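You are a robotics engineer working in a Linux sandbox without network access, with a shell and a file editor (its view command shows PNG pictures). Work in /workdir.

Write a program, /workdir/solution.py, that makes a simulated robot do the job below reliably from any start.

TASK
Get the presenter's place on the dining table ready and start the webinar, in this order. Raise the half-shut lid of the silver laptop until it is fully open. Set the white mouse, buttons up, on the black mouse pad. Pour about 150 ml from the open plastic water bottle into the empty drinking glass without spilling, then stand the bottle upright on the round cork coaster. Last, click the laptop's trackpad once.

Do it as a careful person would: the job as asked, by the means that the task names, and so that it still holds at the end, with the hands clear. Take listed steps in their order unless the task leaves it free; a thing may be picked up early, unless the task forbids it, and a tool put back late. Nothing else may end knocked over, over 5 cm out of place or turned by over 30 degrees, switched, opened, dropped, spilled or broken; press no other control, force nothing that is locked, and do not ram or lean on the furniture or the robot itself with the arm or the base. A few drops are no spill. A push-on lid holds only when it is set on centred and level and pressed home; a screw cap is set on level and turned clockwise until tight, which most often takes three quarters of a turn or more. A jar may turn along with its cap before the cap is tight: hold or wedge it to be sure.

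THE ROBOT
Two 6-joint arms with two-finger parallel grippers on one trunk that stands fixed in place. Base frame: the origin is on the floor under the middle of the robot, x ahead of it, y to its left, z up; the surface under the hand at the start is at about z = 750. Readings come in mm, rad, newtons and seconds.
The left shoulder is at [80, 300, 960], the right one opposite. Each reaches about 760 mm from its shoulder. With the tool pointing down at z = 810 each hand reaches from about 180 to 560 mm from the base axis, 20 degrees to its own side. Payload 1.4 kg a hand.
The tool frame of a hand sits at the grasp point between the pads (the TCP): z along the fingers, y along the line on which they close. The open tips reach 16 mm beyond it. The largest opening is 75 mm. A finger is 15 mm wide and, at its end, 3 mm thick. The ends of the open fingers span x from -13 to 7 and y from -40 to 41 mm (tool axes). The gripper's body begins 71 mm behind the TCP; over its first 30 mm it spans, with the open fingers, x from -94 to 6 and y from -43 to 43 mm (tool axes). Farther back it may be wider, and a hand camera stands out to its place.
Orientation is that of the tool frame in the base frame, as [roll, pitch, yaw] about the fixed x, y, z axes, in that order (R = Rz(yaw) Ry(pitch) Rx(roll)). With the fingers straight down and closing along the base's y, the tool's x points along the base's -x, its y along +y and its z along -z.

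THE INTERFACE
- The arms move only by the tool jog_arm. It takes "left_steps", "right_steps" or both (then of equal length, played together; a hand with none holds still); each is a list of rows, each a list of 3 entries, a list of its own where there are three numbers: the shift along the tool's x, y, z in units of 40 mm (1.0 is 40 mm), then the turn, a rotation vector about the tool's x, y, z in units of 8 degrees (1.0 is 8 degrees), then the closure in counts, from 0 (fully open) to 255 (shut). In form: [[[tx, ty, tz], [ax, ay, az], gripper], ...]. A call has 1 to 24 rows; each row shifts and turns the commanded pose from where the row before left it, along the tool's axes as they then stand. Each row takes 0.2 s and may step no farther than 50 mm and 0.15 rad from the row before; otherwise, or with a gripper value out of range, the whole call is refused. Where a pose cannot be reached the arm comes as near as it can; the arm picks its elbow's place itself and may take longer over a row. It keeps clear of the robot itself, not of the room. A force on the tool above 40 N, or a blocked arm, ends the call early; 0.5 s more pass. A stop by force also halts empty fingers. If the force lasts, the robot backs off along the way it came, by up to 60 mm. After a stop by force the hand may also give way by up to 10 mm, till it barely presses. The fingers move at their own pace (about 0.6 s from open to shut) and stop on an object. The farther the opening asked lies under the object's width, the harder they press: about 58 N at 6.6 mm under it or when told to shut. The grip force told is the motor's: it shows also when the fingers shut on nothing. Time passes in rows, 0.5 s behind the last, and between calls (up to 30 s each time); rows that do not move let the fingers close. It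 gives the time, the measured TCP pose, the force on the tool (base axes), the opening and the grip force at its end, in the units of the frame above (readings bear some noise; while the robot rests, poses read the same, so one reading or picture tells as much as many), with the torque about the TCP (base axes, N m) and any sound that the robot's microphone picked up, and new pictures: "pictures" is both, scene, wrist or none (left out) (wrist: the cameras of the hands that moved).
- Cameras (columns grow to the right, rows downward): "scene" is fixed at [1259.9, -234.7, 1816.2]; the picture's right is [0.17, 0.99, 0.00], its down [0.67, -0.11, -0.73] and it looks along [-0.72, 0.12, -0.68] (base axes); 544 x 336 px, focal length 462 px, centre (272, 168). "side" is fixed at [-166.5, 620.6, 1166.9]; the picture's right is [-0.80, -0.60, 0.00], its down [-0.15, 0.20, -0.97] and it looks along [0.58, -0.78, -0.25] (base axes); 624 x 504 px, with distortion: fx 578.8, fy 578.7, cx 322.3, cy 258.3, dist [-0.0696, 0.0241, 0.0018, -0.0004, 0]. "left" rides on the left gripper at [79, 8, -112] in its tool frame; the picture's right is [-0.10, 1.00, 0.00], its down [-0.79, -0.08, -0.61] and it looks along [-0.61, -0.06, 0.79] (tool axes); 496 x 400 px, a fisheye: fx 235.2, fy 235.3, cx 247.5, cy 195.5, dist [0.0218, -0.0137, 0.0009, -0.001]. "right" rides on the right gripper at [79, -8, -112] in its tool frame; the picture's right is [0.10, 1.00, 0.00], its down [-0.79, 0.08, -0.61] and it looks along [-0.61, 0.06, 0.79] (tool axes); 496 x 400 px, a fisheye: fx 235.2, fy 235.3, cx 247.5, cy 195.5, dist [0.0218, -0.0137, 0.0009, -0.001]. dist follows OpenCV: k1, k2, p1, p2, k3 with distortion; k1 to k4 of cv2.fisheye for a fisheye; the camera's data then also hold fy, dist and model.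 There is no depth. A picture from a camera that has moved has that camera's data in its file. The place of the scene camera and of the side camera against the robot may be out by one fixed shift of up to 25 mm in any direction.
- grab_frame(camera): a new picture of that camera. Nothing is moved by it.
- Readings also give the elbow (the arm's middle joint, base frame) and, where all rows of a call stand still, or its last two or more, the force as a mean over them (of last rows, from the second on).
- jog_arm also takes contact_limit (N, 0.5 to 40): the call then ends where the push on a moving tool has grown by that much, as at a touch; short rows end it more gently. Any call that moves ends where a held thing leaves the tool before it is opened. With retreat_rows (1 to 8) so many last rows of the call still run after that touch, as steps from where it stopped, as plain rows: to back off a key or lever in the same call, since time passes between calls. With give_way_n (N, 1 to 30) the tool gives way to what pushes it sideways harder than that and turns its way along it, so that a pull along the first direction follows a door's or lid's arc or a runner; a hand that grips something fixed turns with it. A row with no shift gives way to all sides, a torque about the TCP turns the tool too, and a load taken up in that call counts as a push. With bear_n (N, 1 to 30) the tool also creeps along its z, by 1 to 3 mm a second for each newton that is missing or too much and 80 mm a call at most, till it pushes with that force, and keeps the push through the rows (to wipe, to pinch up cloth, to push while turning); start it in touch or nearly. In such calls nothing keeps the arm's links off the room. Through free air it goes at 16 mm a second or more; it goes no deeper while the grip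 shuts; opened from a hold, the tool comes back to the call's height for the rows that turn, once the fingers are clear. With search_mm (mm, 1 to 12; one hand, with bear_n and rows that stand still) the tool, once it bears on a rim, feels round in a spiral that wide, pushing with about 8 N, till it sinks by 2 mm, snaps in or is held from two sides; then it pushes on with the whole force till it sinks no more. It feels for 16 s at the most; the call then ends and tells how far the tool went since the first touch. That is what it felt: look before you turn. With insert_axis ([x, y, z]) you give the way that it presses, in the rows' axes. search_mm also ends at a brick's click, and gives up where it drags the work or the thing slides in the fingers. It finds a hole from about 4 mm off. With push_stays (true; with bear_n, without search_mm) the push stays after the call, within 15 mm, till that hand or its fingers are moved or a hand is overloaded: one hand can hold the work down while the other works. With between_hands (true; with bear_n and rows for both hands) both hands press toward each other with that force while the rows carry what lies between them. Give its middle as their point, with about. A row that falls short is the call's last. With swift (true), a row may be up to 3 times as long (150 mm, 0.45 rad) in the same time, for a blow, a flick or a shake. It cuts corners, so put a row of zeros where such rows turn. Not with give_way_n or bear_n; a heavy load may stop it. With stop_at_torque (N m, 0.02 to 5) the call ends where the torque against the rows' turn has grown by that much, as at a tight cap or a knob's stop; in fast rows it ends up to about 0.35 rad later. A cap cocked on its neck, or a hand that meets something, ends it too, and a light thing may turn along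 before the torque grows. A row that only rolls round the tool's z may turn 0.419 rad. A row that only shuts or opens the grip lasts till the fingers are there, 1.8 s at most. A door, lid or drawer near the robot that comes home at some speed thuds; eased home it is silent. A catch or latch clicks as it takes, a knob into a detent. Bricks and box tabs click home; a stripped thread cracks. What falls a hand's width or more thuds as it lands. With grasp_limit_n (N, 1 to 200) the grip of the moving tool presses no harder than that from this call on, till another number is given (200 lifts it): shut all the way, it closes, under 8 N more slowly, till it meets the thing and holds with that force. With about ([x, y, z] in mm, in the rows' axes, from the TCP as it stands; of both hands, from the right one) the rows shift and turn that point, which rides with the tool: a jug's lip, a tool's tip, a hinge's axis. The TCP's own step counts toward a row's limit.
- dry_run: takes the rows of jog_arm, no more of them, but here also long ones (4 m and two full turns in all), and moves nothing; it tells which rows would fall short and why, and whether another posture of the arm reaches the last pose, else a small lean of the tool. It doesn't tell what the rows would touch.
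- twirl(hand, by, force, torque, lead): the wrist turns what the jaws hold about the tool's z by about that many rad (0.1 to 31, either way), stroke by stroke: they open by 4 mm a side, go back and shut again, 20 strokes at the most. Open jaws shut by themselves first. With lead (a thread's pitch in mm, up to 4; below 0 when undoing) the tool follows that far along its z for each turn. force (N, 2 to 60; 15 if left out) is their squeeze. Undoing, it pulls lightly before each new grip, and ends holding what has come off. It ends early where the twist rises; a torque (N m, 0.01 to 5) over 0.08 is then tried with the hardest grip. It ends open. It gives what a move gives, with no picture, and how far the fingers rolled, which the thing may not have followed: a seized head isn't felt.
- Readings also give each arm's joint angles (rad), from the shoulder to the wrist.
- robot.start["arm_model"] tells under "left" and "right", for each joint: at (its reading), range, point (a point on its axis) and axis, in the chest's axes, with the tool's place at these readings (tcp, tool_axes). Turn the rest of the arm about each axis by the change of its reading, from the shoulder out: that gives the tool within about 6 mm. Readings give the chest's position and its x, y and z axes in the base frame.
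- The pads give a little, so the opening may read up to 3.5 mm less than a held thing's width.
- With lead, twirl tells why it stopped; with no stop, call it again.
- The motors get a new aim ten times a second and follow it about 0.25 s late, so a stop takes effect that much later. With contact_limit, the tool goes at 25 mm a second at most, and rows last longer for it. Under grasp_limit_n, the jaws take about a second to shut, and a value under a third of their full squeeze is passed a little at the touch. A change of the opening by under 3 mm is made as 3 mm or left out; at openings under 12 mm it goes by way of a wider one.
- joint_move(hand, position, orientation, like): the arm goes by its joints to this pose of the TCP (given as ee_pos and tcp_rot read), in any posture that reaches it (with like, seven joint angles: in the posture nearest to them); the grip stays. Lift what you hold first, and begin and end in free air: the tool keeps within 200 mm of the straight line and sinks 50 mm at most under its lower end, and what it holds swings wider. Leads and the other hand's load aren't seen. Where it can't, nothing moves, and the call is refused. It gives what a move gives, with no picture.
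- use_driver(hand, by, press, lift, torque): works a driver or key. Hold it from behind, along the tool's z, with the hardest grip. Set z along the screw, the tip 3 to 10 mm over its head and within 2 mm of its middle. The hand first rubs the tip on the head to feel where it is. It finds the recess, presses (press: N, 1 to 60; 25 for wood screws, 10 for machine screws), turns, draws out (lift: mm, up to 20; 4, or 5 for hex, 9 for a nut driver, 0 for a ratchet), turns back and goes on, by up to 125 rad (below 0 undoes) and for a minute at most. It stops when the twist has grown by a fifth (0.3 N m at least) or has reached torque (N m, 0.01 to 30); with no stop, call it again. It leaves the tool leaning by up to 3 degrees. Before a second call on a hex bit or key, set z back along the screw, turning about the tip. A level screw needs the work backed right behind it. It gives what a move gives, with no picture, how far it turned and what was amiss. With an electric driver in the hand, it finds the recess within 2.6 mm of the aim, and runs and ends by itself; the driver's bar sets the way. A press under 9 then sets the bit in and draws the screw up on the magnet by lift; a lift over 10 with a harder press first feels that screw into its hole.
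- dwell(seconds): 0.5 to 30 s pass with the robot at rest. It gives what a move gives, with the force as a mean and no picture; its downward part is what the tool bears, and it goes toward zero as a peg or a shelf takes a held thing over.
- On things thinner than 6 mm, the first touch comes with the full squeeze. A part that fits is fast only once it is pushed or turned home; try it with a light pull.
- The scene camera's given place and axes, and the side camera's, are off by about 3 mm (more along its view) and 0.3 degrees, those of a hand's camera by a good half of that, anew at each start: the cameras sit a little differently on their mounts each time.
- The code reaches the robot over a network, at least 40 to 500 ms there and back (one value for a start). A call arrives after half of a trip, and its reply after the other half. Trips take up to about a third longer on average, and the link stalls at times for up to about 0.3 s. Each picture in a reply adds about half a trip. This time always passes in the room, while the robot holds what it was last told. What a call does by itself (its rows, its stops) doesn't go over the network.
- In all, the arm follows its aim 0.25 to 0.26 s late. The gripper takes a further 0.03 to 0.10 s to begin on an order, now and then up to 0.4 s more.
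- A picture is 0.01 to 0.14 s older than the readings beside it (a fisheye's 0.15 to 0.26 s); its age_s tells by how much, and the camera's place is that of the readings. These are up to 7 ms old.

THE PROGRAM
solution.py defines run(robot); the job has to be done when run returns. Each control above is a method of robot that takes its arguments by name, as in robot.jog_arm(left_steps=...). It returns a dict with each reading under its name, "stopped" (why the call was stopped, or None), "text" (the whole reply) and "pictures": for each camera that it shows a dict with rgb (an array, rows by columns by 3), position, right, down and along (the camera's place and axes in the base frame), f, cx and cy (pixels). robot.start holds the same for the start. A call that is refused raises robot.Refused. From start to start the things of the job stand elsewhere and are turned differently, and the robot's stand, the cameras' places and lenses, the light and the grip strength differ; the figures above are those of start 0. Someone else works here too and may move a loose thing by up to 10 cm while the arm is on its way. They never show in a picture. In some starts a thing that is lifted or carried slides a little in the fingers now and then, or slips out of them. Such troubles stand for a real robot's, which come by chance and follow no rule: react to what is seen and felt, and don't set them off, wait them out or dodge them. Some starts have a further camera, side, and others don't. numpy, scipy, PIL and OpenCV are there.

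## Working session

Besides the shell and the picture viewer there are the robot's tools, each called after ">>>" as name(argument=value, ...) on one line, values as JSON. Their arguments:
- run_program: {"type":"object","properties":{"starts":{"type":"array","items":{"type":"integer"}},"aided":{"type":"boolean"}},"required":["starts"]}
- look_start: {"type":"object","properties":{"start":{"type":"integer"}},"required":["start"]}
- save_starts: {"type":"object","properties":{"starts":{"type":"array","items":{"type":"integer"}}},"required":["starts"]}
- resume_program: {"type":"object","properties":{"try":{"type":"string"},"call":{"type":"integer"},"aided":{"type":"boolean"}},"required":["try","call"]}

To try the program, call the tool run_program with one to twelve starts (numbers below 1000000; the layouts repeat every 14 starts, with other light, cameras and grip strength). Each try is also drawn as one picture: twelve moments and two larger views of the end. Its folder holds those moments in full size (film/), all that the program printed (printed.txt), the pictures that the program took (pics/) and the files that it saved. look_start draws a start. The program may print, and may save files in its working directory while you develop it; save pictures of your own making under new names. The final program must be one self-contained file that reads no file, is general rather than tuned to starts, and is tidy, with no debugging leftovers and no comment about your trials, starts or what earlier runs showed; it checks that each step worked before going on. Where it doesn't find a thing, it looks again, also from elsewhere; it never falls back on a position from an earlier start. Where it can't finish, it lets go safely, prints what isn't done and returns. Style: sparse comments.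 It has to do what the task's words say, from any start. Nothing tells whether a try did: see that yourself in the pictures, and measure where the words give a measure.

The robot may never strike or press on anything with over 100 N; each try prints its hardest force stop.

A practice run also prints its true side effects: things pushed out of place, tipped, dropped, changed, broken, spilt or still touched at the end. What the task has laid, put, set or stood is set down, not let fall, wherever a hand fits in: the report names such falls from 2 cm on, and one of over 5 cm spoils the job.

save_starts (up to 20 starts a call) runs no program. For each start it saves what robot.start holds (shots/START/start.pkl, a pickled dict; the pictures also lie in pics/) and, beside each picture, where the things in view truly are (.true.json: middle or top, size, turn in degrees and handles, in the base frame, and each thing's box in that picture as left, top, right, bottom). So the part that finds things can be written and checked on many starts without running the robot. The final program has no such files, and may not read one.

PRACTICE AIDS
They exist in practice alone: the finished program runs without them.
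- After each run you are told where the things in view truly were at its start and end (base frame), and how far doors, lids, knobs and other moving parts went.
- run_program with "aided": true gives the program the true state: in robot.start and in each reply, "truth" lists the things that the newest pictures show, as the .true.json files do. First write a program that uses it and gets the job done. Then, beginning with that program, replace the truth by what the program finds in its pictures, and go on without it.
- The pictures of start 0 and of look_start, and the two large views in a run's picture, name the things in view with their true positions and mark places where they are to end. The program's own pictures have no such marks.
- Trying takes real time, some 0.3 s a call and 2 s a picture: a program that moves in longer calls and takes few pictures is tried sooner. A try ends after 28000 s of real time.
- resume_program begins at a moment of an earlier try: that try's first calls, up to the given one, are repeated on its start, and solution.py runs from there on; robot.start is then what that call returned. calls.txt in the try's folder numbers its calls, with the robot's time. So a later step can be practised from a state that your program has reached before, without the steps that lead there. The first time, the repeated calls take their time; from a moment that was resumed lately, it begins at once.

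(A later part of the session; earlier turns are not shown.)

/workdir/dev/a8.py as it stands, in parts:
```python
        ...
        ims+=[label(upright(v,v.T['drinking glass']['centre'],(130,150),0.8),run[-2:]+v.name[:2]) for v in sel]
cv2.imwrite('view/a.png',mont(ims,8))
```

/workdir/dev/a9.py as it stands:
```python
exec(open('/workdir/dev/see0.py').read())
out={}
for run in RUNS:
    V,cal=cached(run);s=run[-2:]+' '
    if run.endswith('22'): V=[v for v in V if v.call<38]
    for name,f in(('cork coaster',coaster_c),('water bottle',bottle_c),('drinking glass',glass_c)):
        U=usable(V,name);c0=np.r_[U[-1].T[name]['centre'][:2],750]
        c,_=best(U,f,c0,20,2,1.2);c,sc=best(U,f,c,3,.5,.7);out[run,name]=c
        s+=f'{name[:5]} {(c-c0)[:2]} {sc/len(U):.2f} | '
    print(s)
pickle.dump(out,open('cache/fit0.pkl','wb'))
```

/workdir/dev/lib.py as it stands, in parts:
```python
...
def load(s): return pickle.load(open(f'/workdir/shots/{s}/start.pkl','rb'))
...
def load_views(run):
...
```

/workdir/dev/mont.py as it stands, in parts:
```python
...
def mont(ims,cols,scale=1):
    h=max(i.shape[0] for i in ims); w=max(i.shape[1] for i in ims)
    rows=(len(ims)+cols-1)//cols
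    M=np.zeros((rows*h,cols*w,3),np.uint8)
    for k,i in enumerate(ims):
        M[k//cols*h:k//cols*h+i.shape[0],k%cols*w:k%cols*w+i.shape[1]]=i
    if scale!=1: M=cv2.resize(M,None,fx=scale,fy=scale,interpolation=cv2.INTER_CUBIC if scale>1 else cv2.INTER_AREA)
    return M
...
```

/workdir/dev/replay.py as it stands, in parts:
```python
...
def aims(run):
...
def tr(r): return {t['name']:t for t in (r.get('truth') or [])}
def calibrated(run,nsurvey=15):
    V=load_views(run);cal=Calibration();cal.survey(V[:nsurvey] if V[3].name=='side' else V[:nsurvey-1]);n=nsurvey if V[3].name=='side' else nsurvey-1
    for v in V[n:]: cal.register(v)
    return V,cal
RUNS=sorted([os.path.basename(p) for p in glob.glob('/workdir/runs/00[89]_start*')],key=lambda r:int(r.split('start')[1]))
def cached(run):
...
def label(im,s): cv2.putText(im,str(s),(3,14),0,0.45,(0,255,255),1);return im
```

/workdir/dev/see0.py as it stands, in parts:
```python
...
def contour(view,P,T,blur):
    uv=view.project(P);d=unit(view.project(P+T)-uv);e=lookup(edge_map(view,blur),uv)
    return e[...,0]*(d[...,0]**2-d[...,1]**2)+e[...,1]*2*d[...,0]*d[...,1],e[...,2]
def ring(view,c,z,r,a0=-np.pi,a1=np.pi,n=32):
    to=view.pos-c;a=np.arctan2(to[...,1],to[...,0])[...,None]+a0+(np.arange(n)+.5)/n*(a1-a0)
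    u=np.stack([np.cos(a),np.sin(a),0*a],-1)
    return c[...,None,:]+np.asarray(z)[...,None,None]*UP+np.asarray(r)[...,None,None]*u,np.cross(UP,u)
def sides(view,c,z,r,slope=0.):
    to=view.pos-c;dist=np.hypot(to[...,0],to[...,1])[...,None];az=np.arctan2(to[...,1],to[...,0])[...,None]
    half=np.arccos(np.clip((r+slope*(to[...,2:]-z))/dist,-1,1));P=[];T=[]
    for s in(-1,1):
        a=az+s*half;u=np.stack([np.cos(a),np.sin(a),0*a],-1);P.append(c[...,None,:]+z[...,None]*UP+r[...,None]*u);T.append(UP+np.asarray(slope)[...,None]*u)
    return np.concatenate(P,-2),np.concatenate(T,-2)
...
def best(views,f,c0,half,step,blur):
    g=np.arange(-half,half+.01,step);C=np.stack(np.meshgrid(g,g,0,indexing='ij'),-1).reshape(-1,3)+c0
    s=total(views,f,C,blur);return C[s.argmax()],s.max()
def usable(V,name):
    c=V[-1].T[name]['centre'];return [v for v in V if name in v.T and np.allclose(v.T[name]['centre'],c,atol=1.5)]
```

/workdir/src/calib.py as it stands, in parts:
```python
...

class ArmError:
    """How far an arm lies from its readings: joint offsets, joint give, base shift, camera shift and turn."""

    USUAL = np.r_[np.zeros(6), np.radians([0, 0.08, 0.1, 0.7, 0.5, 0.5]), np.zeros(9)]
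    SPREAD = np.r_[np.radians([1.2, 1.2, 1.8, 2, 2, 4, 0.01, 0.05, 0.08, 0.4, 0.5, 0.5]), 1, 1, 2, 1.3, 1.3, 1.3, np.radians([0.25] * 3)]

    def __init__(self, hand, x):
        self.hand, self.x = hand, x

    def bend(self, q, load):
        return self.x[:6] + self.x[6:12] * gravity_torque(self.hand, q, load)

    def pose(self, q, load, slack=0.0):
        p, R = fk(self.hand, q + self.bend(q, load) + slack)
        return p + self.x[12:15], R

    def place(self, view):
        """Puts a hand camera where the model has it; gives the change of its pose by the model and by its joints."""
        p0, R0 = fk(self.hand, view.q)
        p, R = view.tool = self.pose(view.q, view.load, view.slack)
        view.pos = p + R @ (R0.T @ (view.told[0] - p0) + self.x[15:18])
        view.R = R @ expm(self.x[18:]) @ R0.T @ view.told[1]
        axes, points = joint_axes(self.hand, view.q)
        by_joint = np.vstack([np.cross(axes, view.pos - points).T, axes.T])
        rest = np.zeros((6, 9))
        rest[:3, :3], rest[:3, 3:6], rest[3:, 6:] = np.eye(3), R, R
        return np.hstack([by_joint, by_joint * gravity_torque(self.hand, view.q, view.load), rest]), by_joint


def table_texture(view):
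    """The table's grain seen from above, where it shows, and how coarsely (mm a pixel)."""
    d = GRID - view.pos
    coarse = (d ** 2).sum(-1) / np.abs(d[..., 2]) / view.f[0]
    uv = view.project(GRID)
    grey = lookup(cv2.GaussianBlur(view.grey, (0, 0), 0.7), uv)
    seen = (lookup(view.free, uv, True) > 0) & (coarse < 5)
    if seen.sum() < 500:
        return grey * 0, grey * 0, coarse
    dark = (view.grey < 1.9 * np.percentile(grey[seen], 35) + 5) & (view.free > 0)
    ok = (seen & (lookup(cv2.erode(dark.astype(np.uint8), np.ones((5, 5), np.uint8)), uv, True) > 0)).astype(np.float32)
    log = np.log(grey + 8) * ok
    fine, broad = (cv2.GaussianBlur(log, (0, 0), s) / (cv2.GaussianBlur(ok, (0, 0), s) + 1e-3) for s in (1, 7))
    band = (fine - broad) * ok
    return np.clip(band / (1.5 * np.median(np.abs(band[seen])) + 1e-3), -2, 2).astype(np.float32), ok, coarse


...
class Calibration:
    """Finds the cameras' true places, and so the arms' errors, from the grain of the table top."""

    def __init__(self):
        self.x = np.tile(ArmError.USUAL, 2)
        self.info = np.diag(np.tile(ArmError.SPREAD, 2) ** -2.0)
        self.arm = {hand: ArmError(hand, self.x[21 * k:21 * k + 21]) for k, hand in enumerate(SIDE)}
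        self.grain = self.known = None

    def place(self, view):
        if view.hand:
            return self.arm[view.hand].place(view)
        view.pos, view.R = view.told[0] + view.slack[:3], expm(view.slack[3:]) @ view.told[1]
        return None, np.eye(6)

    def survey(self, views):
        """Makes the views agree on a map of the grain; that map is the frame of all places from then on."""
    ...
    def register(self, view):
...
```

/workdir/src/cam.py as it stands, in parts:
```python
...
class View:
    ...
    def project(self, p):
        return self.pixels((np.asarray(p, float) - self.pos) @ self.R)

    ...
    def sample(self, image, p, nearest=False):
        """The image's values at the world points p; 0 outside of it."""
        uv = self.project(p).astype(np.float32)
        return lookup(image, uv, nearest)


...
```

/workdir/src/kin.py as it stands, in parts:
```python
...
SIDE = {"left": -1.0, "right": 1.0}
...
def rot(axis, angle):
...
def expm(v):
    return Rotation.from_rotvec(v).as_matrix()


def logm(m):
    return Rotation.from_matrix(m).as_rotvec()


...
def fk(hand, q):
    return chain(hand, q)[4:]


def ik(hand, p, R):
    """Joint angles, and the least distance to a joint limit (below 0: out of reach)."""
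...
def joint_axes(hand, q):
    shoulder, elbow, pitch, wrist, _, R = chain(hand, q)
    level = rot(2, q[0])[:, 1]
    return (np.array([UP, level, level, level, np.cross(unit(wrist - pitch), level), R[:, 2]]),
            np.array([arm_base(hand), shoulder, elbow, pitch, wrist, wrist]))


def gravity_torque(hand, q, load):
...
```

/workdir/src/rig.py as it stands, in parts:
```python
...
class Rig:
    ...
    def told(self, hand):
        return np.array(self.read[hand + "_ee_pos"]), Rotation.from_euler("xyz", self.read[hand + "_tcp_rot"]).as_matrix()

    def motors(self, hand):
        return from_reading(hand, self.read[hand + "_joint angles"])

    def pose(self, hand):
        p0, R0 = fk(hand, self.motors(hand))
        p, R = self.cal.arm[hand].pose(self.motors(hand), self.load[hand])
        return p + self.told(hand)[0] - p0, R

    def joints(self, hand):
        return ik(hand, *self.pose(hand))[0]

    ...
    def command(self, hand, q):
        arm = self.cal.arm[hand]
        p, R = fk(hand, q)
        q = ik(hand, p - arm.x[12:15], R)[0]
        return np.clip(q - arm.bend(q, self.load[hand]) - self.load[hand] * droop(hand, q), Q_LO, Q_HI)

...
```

```bash
cd /workdir; cat > dev/a10.py <<'EOF'
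exec(open('/workdir/dev/replay.py').read())
for run in('008_start14','009_start18','008_start16'):
    V=load_views(run);cal=Calibration();cal.survey(V[:15])
    for h in SIDE: x=cal.arm[h].x;print(h,np.degrees(x[:12]).round(2),x[12:18].round(1))
    for v in V[15:]:
        cal.place(v);p,R=v.tool;cal.register(v);p2,R2=cal.arm[v.hand].pose(v.q,0)
        print(v.call,v.name[0],v.matched,(v.tool[0]-p).round(1),np.degrees(logm(R.T@v.tool[1])).round(2),'left',(v.tool[0]-p2).round(1))
    for h in SIDE: x=cal.arm[h].x;print(h,np.degrees(x[:12]).round(2),x[12:18].round(1))
EOF
python3 dev/a10.py
```

```text
left [ 0.81  0.28 -0.8   4.83 -1.03  1.81  0.    0.1   0.11  1.3   0.21  0.51] [ 3.8  0.9 -2.2  0.9 -1.   0.3]
right [-0.25 -0.51 -0.36  2.92  0.28  0.1   0.    0.04  0.11  0.78  0.28  0.51] [-3.8 -0.3 -2.1 -0.7  0.4 -0.3]
29 r 77 [ 0.3 -0.7 -0.8] [-0.13 -0.17  0.07] left [ 0.7 -0.5  0.2]
31 r 67 [ 1.  -1.6 -0.5] [0.24 0.17 0.26] left [ 0.4 -1.2  0. ]
33 r 125 [1.  1.2 1.4] [-0.44 -0.32 -0.1 ] left [0.8 1.1 1. ]
35 r 79 [-0.2 -1.7 -0.6] [ 0.23  0.17 -0.2 ] left [-0.1 -1.2 -0.5]
37 r 99 [1.  1.5 0.6] [-0.51  0.04 -0.01] left [0.8 1.3 0.6]
40 l 65 [ 4.3 -1.6  1.4] [-0.3  -0.3   0.23] left [1.7 0.  0.5]
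42 l 28 [ 0.9  0.9 -0. ] [-0.24 -0.12  0.21] left [ 0.5  0.6 -0.1]
44 l 64 [-0.1  1.1 -0.4] [-0.35  0.07 -0.11] left [-0.1  1.  -0.3]
46 l 42 [1.3 1.1 0.3] [-0.14 -0.04 -0.4 ] left [ 0.6  0.6 -0. ]
left [ 1.12  0.13 -1.28  5.7  -1.12  2.09  0.    0.1   0.09  0.98  0.34  0.53] [ 5.2 -0.2 -4.2  1.1 -1.3  1.7]
right [-0.23 -0.51 -0.37  2.96  0.28  0.2   0.    0.05  0.1   0.67  0.1   0.5 ] [-3.6 -1.4 -3.2 -0.9  0.7 -1.3]
left [ 0.64 -0.15 -0.89 -2.34 -0.52 -1.39  0.    0.08  0.1   0.73  0.34  0.52] [ 1.8  0.8 -1.3 -0.6  0.   0.9]
right [ 0.87 -1.44  0.23 -5.23 -0.71 -0.07  0.    0.04  0.11  0.34  0.46  0.51] [-2.3  0.2 -0.7  1.  -0.4 -0.4]
29 r 63 [ 0.4 -0.1  0.6] [-0.21 -0.06  0.04] left [ 0.4 -0.1  0.4]
31 r 44 [ 0.1 -1.1  0.3] [ 0.21 -0.02  0.22] left [ 0.3 -0.8  0.3]
33 r 122 [-0.2 -0.  -0.3] [-0.08  0.02 -0.04] left [-0.2  0.  -0.1]
35 r 118 [-0.  -0.1  0.1] [ 0.04 -0.01 -0.07] left [-0.  -0.   0.1]
37 r 49 [ 0.5  1.5 -0.5] [-0.25 -0.12 -0.34] left [ 0.3  1.4 -0.2]
40 l 44 [ 3.9 -0.8  2.3] [-0.24 -0.55  0.2 ] left [ 2.  -0.2  1. ]
42 l 36 [ 0.4 -1.3 -0.3] [ 0.01 -0.28  0.05] left [ 0.2 -0.7 -0.1]
44 l 45 [-1.2 -0.2 -0.6] [0.09 0.2  0.1 ] left [-0.8 -0.3 -0.5]
46 l 66 [0.3 0.4 0.4] [-0.01 -0.23 -0.53] left [0.6 0.3 0.4]
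left [ 0.76 -0.18 -0.77 -2.38 -0.54 -1.28  0.    0.07  0.08  0.71  0.46  0.54] [ 1.6  0.2 -1.7 -0.9  0.1  1.1]
right [ 0.72 -1.54  0.33 -5.41 -0.63 -0.15  0.    0.05  0.12  0.45  0.4   0.5 ] [-2.2  0.3 -0.8  0.9  0.2 -1. ]
left [-0.22 -0.39 -0.64 -2.8   1.83  2.14  0.    0.07  0.08  0.67  0.35  0.51] [-1.2 -0.1 -0.4 -0.5 -0.2  0.6]
right [ 0.23 -0.45 -0.47 -2.74 -0.47  3.53  0.    0.04  0.1   0.43  0.36  0.51] [ 0.1  0.2  0.1  0.5  0.4 -0.6]
29 r 52 [ 0.3 -1.1 -0.1] [0.18 0.14 0.22] left [ 0.3 -0.6  0.1]
31 r 103 [-0.3  0.1  0.2] [-0.08 -0.02 -0.15] left [-0.1  0.1  0.4]
33 r 112 [ 0.6 -1.4 -0.2] [ 0.26 -0.1  -0.18] left [ 0.3 -0.8 -0.2]
35 r 83 [-0.   1.2 -0.3] [-0.14  0.02 -0.21] left [-0.   1.  -0.1]
38 l 47 [1.4 0.3 0.5] [-0.34 -0.2   0.17] left [1.2 0.  0.4]
40 l 32 [ 0.1 -0.5 -0.2] [ 0.05 -0.12  0.14] left [ 0.  -0.3 -0.1]
42 l 38 [-0.4 -0.7 -0.5] [ 0.2   0.   -0.05] left [-0.3 -0.7 -0.3]
44 l 53 [ 0.1  0.9 -0.2] [-0.15 -0.02 -0.55] left [-0.1  0.5 -0.2]
left [-0.15 -0.6  -0.4  -3.02  1.83  2.16  0.    0.08  0.08  0.77  0.38  0.54] [-0.9 -0.1 -0.3 -0.5 -0.7  0.5]
right [ 0.25 -0.7  -0.18 -2.97 -0.55  3.56  0.    0.06  0.12  0.52  0.33  0.51] [ 1.  -0.   0.3  0.5  0.7 -1.5]
```

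```bash
cd /workdir; cat > dev/a11.py <<'EOF'
exec(open('/workdir/dev/replay.py').read())
fit0=pickle.load(open('cache/fit0.pkl','rb'))
for run in RUNS:
    V,cal=cached(run);sh=np.mean([fit0[run,n]-np.r_[V[-8].T[n]['centre'][:2],750] for n in('cork coaster','water bottle')],0);s=run[-2:]
    for v in V[:4]:
        if v.hand:
            p,R=cal.arm[v.hand].pose(v.q,0);p0,R0=fk(v.hand,v.q);s+=f' | {v.hand[0]} raw {(p-p0).round(1)} true {(p-p0-sh).round(1)} base {cal.arm[v.hand].x[12:15].round(1)}'
    print(s)
EOF
python3 dev/a11.py
```

```text
14 | r raw [-16.2  -1.6  -0.4] true [-1.7 -0.1 -0.4] base [-3.6 -1.4 -3.2] | l raw [-14.8   4.4  -1.1] true [-0.3  5.9 -1.1] base [ 5.2 -0.2 -4.2]
15 | r raw [ 6.4 -1.5  1.6] true [-2.3  0.   1.6] base [ 3.8  0.6 -1.9] | l raw [7.7 2.  0.2] true [-1.   3.5  0.2] base [-3.2 -0.5 -1. ]
16 | r raw [12.2  2.6 -1.8] true [ 0.9 -0.9 -1.8] base [ 1.  -0.   0.3] | l raw [12.6  6.1 -1.2] true [ 1.4  2.6 -1.2] base [-0.9 -0.1 -0.3]
17 | r raw [3.2 1.  0. ] true [1.7 1.  0. ] base [ 1.4 -1.  -2.2] | l raw [-5.1  2.  -0.5] true [-6.6  2.  -0.5] base [ 0.4  1.6 -2.9]
18 | r raw [17.5  2.8 -0.7] true [ 0.5  0.6 -0.7] base [-2.2  0.3 -0.8] | l raw [13.6  2.3 -3.9] true [-3.4  0.  -3.9] base [ 1.6  0.2 -1.7]
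19 | r raw [-15.3  -3.6   1.1] true [-2.5 -0.3  1.1] base [ 7.7  0.1 -4.8] | l raw [-2.7 -0.7 -2.3] true [10.1  2.5 -2.3] base [-9.   2.3  0.1]
20 | r raw [ 2.6 -3.6 -1.2] true [ 0.6 -1.1 -1.2] base [-1.1 -1.6 -0.5] | l raw [ 0.5  1.7 -3.9] true [-1.5  4.2 -3.9] base [ 1.2 -0.2 -3. ]
21 | r raw [ 0.1 -1.9  0.1] true [ 1.8 -0.9  0.1] base [-0.6 -0.5 -0.2] | l raw [-3.7  3.4 -1.2] true [-2.   4.4 -1.2] base [ 1.2  1.1 -1.1]
22 | r raw [-1.9 -1.3 -0.2] true [ 1.1 -0.1 -0.2] base [ 0.4 -0.7 -2.1] | l raw [-4.5  2.6 -1.2] true [-1.5  3.9 -1.2] base [ 3.4  1.  -2.2]
23 | r raw [-7.4 -1.  -0.2] true [ 0.1 -1.  -0.2] base [-0.9 -0.4 -1.1] | l raw [-11.    1.3  -1.8] true [-3.5  1.3 -1.8] base [ 2.  -0.3 -3.2]
24 | r raw [-3.  -5.4 -0.4] true [-2.  -0.7 -0.4] base [ 3.3 -0.8 -2.7] | l raw [ 4.4 -0.1 -1.8] true [ 5.4  4.6 -1.8] base [-4.  -0.   1.1]
25 | r raw [ 2.  -1.7 -0.8] true [ 1.7  0.5 -0.8] base [-0.6 -0.6 -1.1] | l raw [-3.1  3.7 -0.1] true [-3.4  5.9 -0.1] base [ 0.9 -0.  -1.2]
26 | r raw [-0.3 -2.5  0. ] true [-0.3  1.5  0. ] base [ 7.9 -0.2 -1.7] | l raw [ 4.7  0.9 -1.7] true [ 4.7  4.9 -1.7] base [-8.1  1.6 -0. ]
27 | r raw [-0.  -0.6 -0.6] true [ 0.2 -1.6 -0.6] base [-2.5 -0.7 -0.6] | l raw [-2.   5.1 -1.5] true [-1.7  4.1 -1.5] base [ 4.8 -0.3 -2.5]
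```

```bash
cd /workdir; python3 - <<'EOF'
s=open('src/calib.py').read()
a=s.index('class ArmError');b=s.index('def table_texture')
s=s[:a]+'''class ArmError:
    """How far an arm lies from its readings: joint offsets, joint give, shift at home, camera shift and turn."""

    USUAL = np.r_[np.zeros(6), np.radians([0, 0.08, 0.1, 0.7, 0.5, 0.5]), np.zeros(9)]
    SPREAD = np.r_[np.radians([1.2, 1.2, 1.8, 3, 2, 4, 0.01, 0.05, 0.08, 0.4, 0.5, 0.5]), 2, 2, 2, 1.3, 1.3, 1.3, np.radians([0.25] * 3)]

    def __init__(self, hand, home, x):
        self.hand, self.home, self.x = hand, home, x

    def bend(self, q, load):
        return self.x[:6] + self.x[6:12] * gravity_torque(self.hand, q, load)

    def shift(self):
        return self.x[12:15] + fk(self.hand, self.home)[0] - fk(self.hand, self.home + self.x[:6])[0]

    def pose(self, q, load, slack=0.0):
        p, R = fk(self.hand, q + self.bend(q, load) + slack)
        return p + self.shift(), R

    def place(self, view):
        """Puts a hand camera where the model has it; gives the change of its pose by the model and by its joints."""
        p0, R0 = fk(self.hand, view.q)
        p, R = view.tool = self.pose(view.q, view.load, view.slack)
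        view.pos = p + R @ (R0.T @ (view.told[0] - p0) + self.x[15:18])
        view.R = R @ expm(self.x[18:]) @ R0.T @ view.told[1]
        axes, points = joint_axes(self.hand, view.q)
        by_joint = np.vstack([np.cross(axes, view.pos - points).T, axes.T])
        by_model = np.hstack([by_joint, by_joint * gravity_torque(self.hand, view.q, view.load), np.zeros((6, 9))])
        axes, points = joint_axes(self.hand, self.home)
        by_model[:3, :6] -= np.cross(axes, fk(self.hand, self.home)[0] - points).T
        by_model[:3, 12:15], by_model[:3, 15:18], by_model[3:, 18:] = np.eye(3), R, R
        return by_model, by_joint


'''+s[b:]
s=s.replace('''    def __init__(self):
        self.x = np.tile''','''    def __init__(self, homes):
        self.x = np.tile''').replace("ArmError(hand, self.x[21","ArmError(hand, homes[hand], self.x[21")
open('src/calib.py','w').write(s)
s=open('src/rig.py').read()
s=s.replace("Calibration()","Calibration({hand: self.motors(hand) for hand in SIDE})").replace("p - arm.x[12:15]","p - arm.shift()")
open('src/rig.py','w').write(s)
s=open('dev/replay.py').read()
s=s.replace("Calibration()","Calibration(homes(V))").replace("def calibrated(","def homes(V): return {v.hand:v.q for v in V[:4] if v.hand}\ndef calibrated(")
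open('dev/replay.py','w').write(s)
EOF
cat > dev/a12.py <<'EOF'
exec(open('/workdir/dev/see0.py').read())
if len(sys.argv)>1 and sys.argv[1]=='sag':
    ArmError.shift=lambda self:self.x[12:15]+fk(self.hand,self.home)[0]-fk(self.hand,self.home+self.bend(self.home,0))[0]
for run in RUNS[::2]+RUNS[1:2]+RUNS[5:6]:
    V=load_views(run);cal=Calibration(homes(V));n=15 if V[3].name=='side' else 14;cal.survey(V[:n]);err=[]
    T={}
    for v in V[:n]: T.update({t['name']:t for t in v.truth})
    s=run[-2:]
    for name,f in(('cork coaster',coaster_c),('water bottle',bottle_c)):
        c0=np.r_[T[name]['centre'][:2],750];c,_=best(V[:n],f,c0,20,2,1.2);c,sc=best(V[:n],f,c,3,.5,.7);s+=f' {(c-c0)[:2]}'
    for v in V[n:]:
        cal.place(v);p,R=v.tool;cal.register(v);err.append(np.r_[v.tool[0]-p,np.degrees(np.linalg.norm(logm(R.T@v.tool[1])))])
    print(s,'rms',np.sqrt(np.mean(np.square(err),0)).round(2),'slack',np.degrees(np.sqrt(np.mean([v.slack**2 for v in V if v.hand],0))).round(2),cal.x[12:15].round(1),cal.x[33:36].round(1),np.degrees(cal.x[7:12]).round(2))
EOF
(python3 dev/a12.py > /tmp/o1 &  python3 dev/a12.py sag > /tmp/o2; wait); cat /tmp/o1; echo; cat /tmp/o2
```

```text
14 [-3.5 -1. ] [-5.5 -2. ] rms [1.51 1.35 0.99 0.44] slack [0.09 0.04 0.05 0.11 0.25 0.12] [2.3 0.6 0.2] [-2.  -1.7  1. ] [0.08 0.07 0.7  0.32 0.53]
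16 [-1.5  1. ] [-2.5 -1. ] rms [0.54 1.05 0.24 0.33] slack [0.06 0.02 0.03 0.06 0.14 0.11] [0.7 0.5 0.6] [ 2.  -0.6  1.4] [0.08 0.07 0.79 0.32 0.54]
18 [-0.5  0. ] [-3.  0.] rms [1.2  0.86 0.95 0.37] slack [0.08 0.03 0.03 0.08 0.16 0.13] [-0.5  0.1 -0.5] [1.  0.8 1.9] [0.06 0.09 0.61 0.49 0.53]
20 [-1.5 -1.5] [-3.5 -1. ] rms [1.17 1.16 0.88 0.43] slack [0.08 0.03 0.04 0.09 0.22 0.11] [ 1.   1.  -0.8] [ 1.5 -2.   1.9] [0.08 0.08 0.48 0.28 0.51]
22 [-1.  -0.5] [-4.  -1.5] rms [0.82 2.86 0.88 0.58] slack [0.1  0.04 0.05 0.14 0.27 0.13] [-0.3  0.3  1.3] [ 2.  -0.9  1.6] [0.09 0.06 0.4  0.19 0.52]
24 [-3. -1.] [-5.  -1.5] rms [0.88 2.16 1.07 0.49] slack [0.07 0.04 0.05 0.09 0.25 0.14] [ 1.1 -0.5  1.5] [ 0.8 -2.1  1.3] [0.1  0.07 0.66 0.38 0.56]
26 [ 0. -1.] [-2. -1.] rms [0.8  1.47 0.62 0.38] slack [0.07 0.03 0.04 0.09 0.2  0.12] [-0.6  1.1  1.4] [ 2.6 -0.6  1.2] [0.08 0.06 0.63 0.15 0.5 ]
15 [-2.5  0. ] [-4.5  1. ] rms [1.06 1.22 1.5  0.44] slack [0.05 0.02 0.03 0.08 0.2  0.13] [-1.9  1.  -0. ] [-0.4  1.2  0.8] [ 0.06  0.05  0.58 -0.07  0.51]
19 [-2.  1.] [-3.5 -0.5] rms [1.04 2.06 0.69 0.56] slack [0.08 0.04 0.05 0.11 0.33 0.17] [1.  0.1 0.3] [-0.7 -0.8  0.9] [0.08 0.09 0.6  0.67 0.55]

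14 [-1.5 -2. ] [-2.5 -2.5] rms [1.04 1.28 0.81 0.45] slack [0.09 0.04 0.05 0.11 0.23 0.12] [ 2.1  1.1 -3. ] [-3.2 -2.3 -0.9] [0.1  0.16 0.73 0.38 0.53]
16 [0.5 0. ] [-0.5 -1. ] rms [0.45 1.07 0.41 0.31] slack [0.06 0.03 0.03 0.04 0.13 0.11] [ 0.   1.1 -0.9] [ 1.1 -1.1 -1.4] [0.09 0.09 0.81 0.32 0.54]
18 [ 1.5 -0.5] [-0.5 -0.5] rms [1.03 1.11 0.9  0.44] slack [0.08 0.04 0.04 0.08 0.15 0.13] [-1.1  0.4 -3.5] [0.4 0.1 0.1] [0.07 0.18 0.65 0.57 0.53]
20 [ 0. -2.] [-1.5 -1.5] rms [0.96 1.21 1.12 0.49] slack [0.08 0.04 0.04 0.11 0.2  0.12] [ 0.1  1.2 -4.6] [ 0.3 -2.7 -0.7] [0.09 0.18 0.54 0.37 0.51]
22 [ 0.5 -1. ] [-2. -2.] rms [0.48 2.67 0.84 0.54] slack [0.1  0.03 0.05 0.13 0.24 0.13] [-1.1  1.1 -1.5] [ 0.9 -1.4 -0.5] [0.12 0.12 0.44 0.24 0.52]
24 [-0.5 -1.5] [-2.  -1.5] rms [0.66 2.15 0.78 0.44] slack [0.07 0.04 0.05 0.07 0.21 0.15] [ 0.6  0.5 -1.6] [-0.8 -2.5 -1.5] [0.12 0.11 0.72 0.34 0.56]
26 [ 1.5 -2. ] [-0.5 -1.5] rms [0.75 1.28 0.53 0.35] slack [0.07 0.04 0.05 0.08 0.19 0.1 ] [-1.2  1.8 -1.5] [ 1.9 -1.2 -0.2] [0.1  0.13 0.71 0.17 0.51]
15 [ 1.5 -1. ] [-0.5  0.5] rms [1.17 1.15 1.64 0.44] slack [0.05 0.03 0.03 0.06 0.19 0.13] [-2.1  1.1 -1.2] [-0.5  0.3 -0.8] [ 0.07  0.06  0.58 -0.06  0.5 ]
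19 [0.5 0. ] [-0.5 -1. ] rms [0.78 1.92 0.6  0.51] slack [0.08 0.04 0.05 0.09 0.3  0.16] [ 0.7  0.7 -2.2] [-1.5 -1.4 -0.8] [0.11 0.15 0.68 0.64 0.55]
```

```bash
cd /workdir; rm cache/0*.pkl; cat > dev/mkcache.py <<'EOF'
exec(open('/workdir/dev/replay.py').read())
for run in RUNS[int(sys.argv[1])::2]: cached(run)
EOF
(OMP_NUM_THREADS=1 python3 dev/mkcache.py 0 & OMP_NUM_THREADS=1 python3 dev/mkcache.py 1; wait); cat > dev/a13.py <<'EOF'
exec(open('/workdir/dev/replay.py').read())
D=[]
for run in RUNS:
    V,cal=cached(run);A={n:(h,a,t,r,k) for n,h,a,t,r,k in aims(run)};prev={}
    for v in V:
        if v.hand and v.call-1 in A and A[v.call-1][0]==v.hand:
            h,a,t,r,k=A[v.call-1];lag=ik(h,*t)[0]-ik(h,*a)[0]
            arm=cal.arm[h];e=ik(h,v.tool[0]-arm.shift(),v.tool[1])[0]-v.q-arm.bend(v.q,0)
            D.append(np.r_[np.degrees(e),np.degrees(lag),gravity_torque(h,v.q,0),v.q,SIDE[h]])
D=np.array(D);pickle.dump(D,open('/tmp/D.pkl','wb'))
im=np.full((600,1500,3),255,np.uint8)
for j in range(6):
    for row,x in enumerate((D[:,6+j],D[:,12+j],D[:,18+j])):
        sx=np.abs(x).max()+1e-6
        cv2.line(im,(j*250+125,row*200),(j*250+125,row*200+200),(200,200,200));cv2.line(im,(j*250,row*200+100),(j*250+245,row*200+100),(200,200,200));cv2.putText(im,f'j{j+1} {["lag","grav","q"][row]} {sx:.2f}',(j*250,row*200+12),0,.45,(0,0,0))
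        for a,b,s in zip(x,D[:,j],D[:,-1]): cv2.circle(im,(int(j*250+125+a/sx*115),int(row*200+100-b*100)),1,(255,0,0) if s>0 else (0,0,255),-1)
cv2.imwrite('view/a.png',im)
EOF
python3 dev/a13.py
```

```text
(no output)
```

View /workdir/view/a.png

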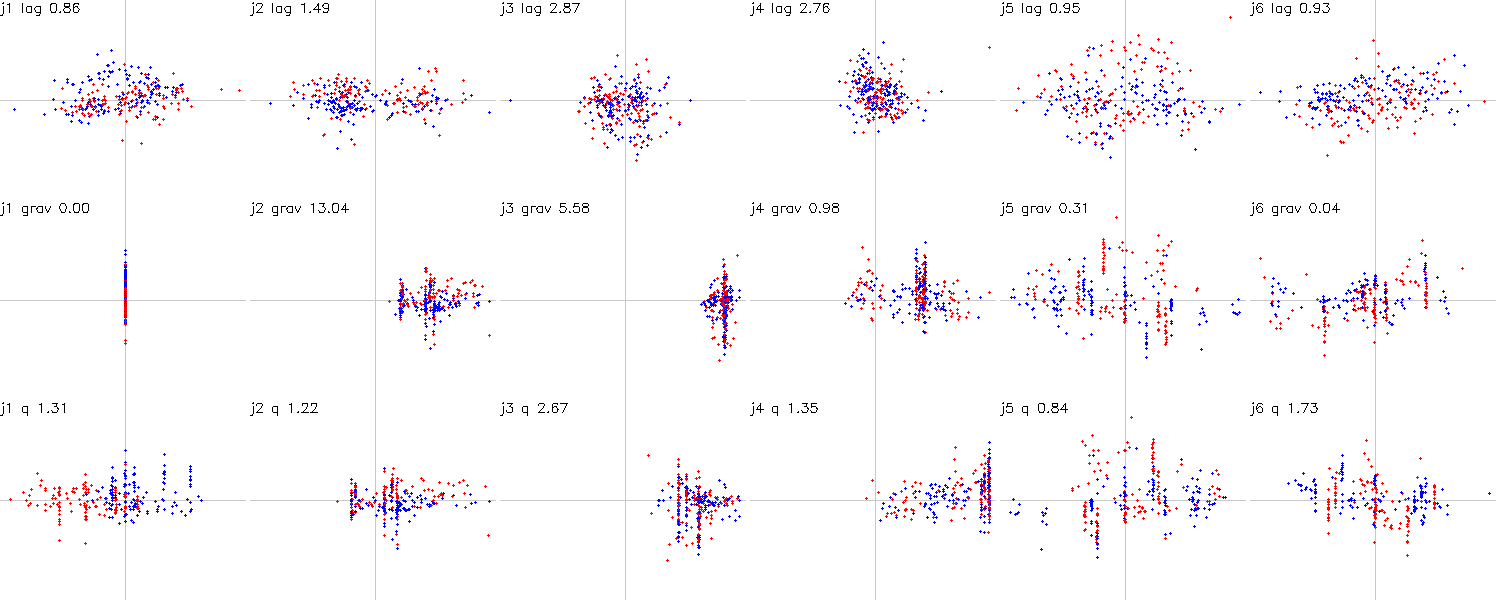

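```bash
cd /workdir; python3 dev/a9.py | tail -14; cat > dev/a14.py <<'EOF'
exec(open('/workdir/dev/see0.py').read())
fit0=pickle.load(open('cache/fit0.pkl','rb'))
z=np.arange(-5,225,.5);r=np.arange(0,45,.25)
acc={}
for run in RUNS:
    V,cal=cached(run)
    if run.endswith('22'): V=[v for v in V if v.call<38]
    for name,note in(('water bottle','bottle'),('drinking glass','glass')):
        c=fit0[run,name]
        for v in usable(V,name):
            if v.note!=note: continue
            Z,R=np.meshgrid(z,r,indexing='ij')
            near=contour(v,*ring(v,np.broadcast_to(c,Z.shape+(3,)),Z,R,-1.0,1.0,8),0.6)[0].mean(-1)
            far=contour(v,*ring(v,np.broadcast_to(c,Z.shape+(3,)),Z,R,2.1,4.18,8),0.6)[0].mean(-1)
            P,T=sides(v,c,Z.ravel(),R.ravel());s=contour(v,P,T,0.6)[0].reshape(2,*Z.shape).mean(0)
            g=np.log(v.sample(v.grey,P)+20).reshape(2,*Z.shape).mean(0)
            col=v.sample(v.rgb.astype(np.float32),ring(v,np.broadcast_to(c,Z.shape+(3,)),Z,R,-1.0,1.0,8)[0]).mean(-2)
            acc.setdefault(name,[]).append(np.dstack([near,far,s,g,col]))
ims=[]
for name,A in acc.items():
    A=np.mean(A,0);np.save(f'/tmp/{name[:5]}.npy',A)
    for k in range(5):
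        if k<4: a=A[...,k];im=cv2.applyColorMap(np.uint8(255*(a-a.min())/(np.ptp(a))),cv2.COLORMAP_TURBO)
        else: im=np.uint8(255*(A[...,4:][...,::-1]/255)**.7)
        im=cv2.resize(im[::-1],None,fx=1,fy=2,interpolation=cv2.INTER_NEAREST).copy()
        for zz in range(0,221,20): y=int(im.shape[0]-(zz+5)*4);cv2.line(im,(0,y),(8,y),(255,255,255));cv2.putText(im,str(zz),(10,y+4),0,.35,(255,255,255))
        for rr in range(0,45,10): cv2.line(im,(rr*4,0),(rr*4,10),(255,255,255))
        ims.append(im)
cv2.imwrite('view/a.png',mont(ims[:5]+ims[5:9],9))
EOF
python3 dev/a14.py
```

```text
14 cork  [-3.5 -1. ] 0.51 | water [-5.5 -1.5] 0.32 | drink [-2.5 -2. ] 0.24 | 
15 cork  [-2.5  0. ] 0.70 | water [-4.5  0.5] 0.31 | drink [-6.  0.] 0.24 | 
16 cork  [-1.5  1. ] 0.59 | water [-2.5 -1. ] 0.42 | drink [ 0.  -0.5] 0.22 | 
17 cork  [ 2.5 -0.5] 0.69 | water [ 0.  -1.5] 0.37 | drink [-1.   0.5] 0.29 | 
18 cork  [-0.5  0.5] 0.58 | water [-3.  0.] 0.34 | drink [-1.  -0.5] 0.27 | 
19 cork  [-2.5  1. ] 0.58 | water [-3.5 -0.5] 0.35 | drink [-3.5 -1. ] 0.25 | 
20 cork  [-1.5 -1.5] 0.49 | water [-3.5 -1. ] 0.32 | drink [-4.5 -1.5] 0.32 | 
21 cork  [-2. -1.] 0.74 | water [-3.  -0.5] 0.31 | drink [-1. -1.] 0.31 | 
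22 cork  [-1.5 -0.5] 0.71 | water [-4.5 -1.5] 0.35 | drink [-2.5 -5. ] 0.29 | 
23 cork  [-1.  0.] 0.76 | water [-2.5  0. ] 0.39 | drink [-1.   0.5] 0.29 | 
24 cork  [-3. -1.] 0.78 | water [-4.5 -2. ] 0.31 | drink [-2.5  0. ] 0.26 | 
25 cork  [-1. -2.] 0.57 | water [-3.5 -2. ] 0.27 | drink [-1. -1.] 0.27 | 
26 cork  [ 0. -1.] 0.79 | water [-2.  -1.5] 0.38 | drink [ 0.  -1.5] 0.26 | 
27 cork  [-1.5  0. ] 0.61 | water [-4. -1.] 0.38 | drink [-2. -1.] 0.30 | 
```

View /workdir/view/a.png

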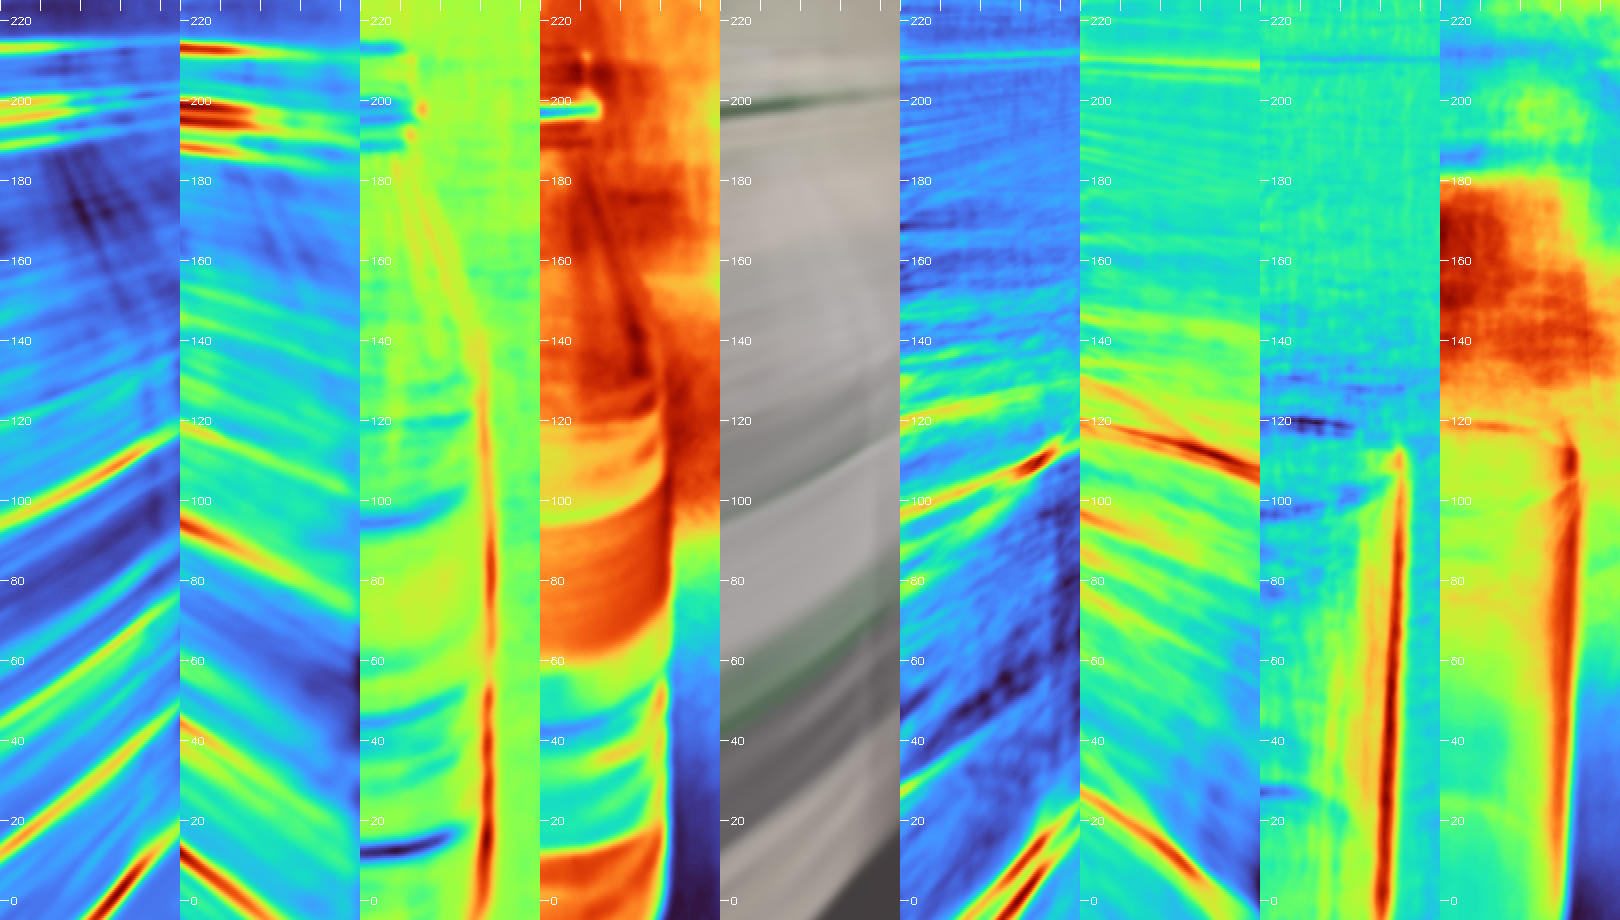

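```bash
cd /workdir; cat > dev/a15.py <<'EOF'
exec(open('/workdir/dev/see0.py').read())
def rect(v,c,ax,ay,w,h,px):
    a,b=np.meshgrid(np.arange(-w/2,w/2,px),np.arange(h/2,-h/2,-px));return cv2.remap(bgr(v,1,.6),v.project(c+a[...,None]*ax+b[...,None]*ay).astype(np.float32),None,cv2.INTER_CUBIC)
ims=[];ms=[]
for run in RUNS:
    V,cal=cached(run)
    for v in V:
        if v.note=='pad':
            t=v.T['mouse pad'];R=rot(2,np.radians(t['yaw']));ims.append(label(rect(v,np.r_[t['centre'][:2],753]-[2,1,0],R[:,0],R[:,1],300,300,1.),run[-2:]))
        if v.note=='mouse':
            t=v.T['computer mouse'];R=rot(2,np.radians(t['yaw']));ms.append(label(rect(v,np.r_[t['centre'][:2],762]-[2,1,0],R[:,0],R[:,1],110,150,.8),run[-2:]))
a=mont(ims[:9]+[np.mean(ims,0).astype(np.uint8)],5);b=mont(ms[:10],10)
cv2.imwrite('view/a.png',np.vstack([a,np.pad(b,((0,0),(0,a.shape[1]-b.shape[1]),(0,0)))]))
EOF
python3 dev/a15.py
```

```text
(no output)
```

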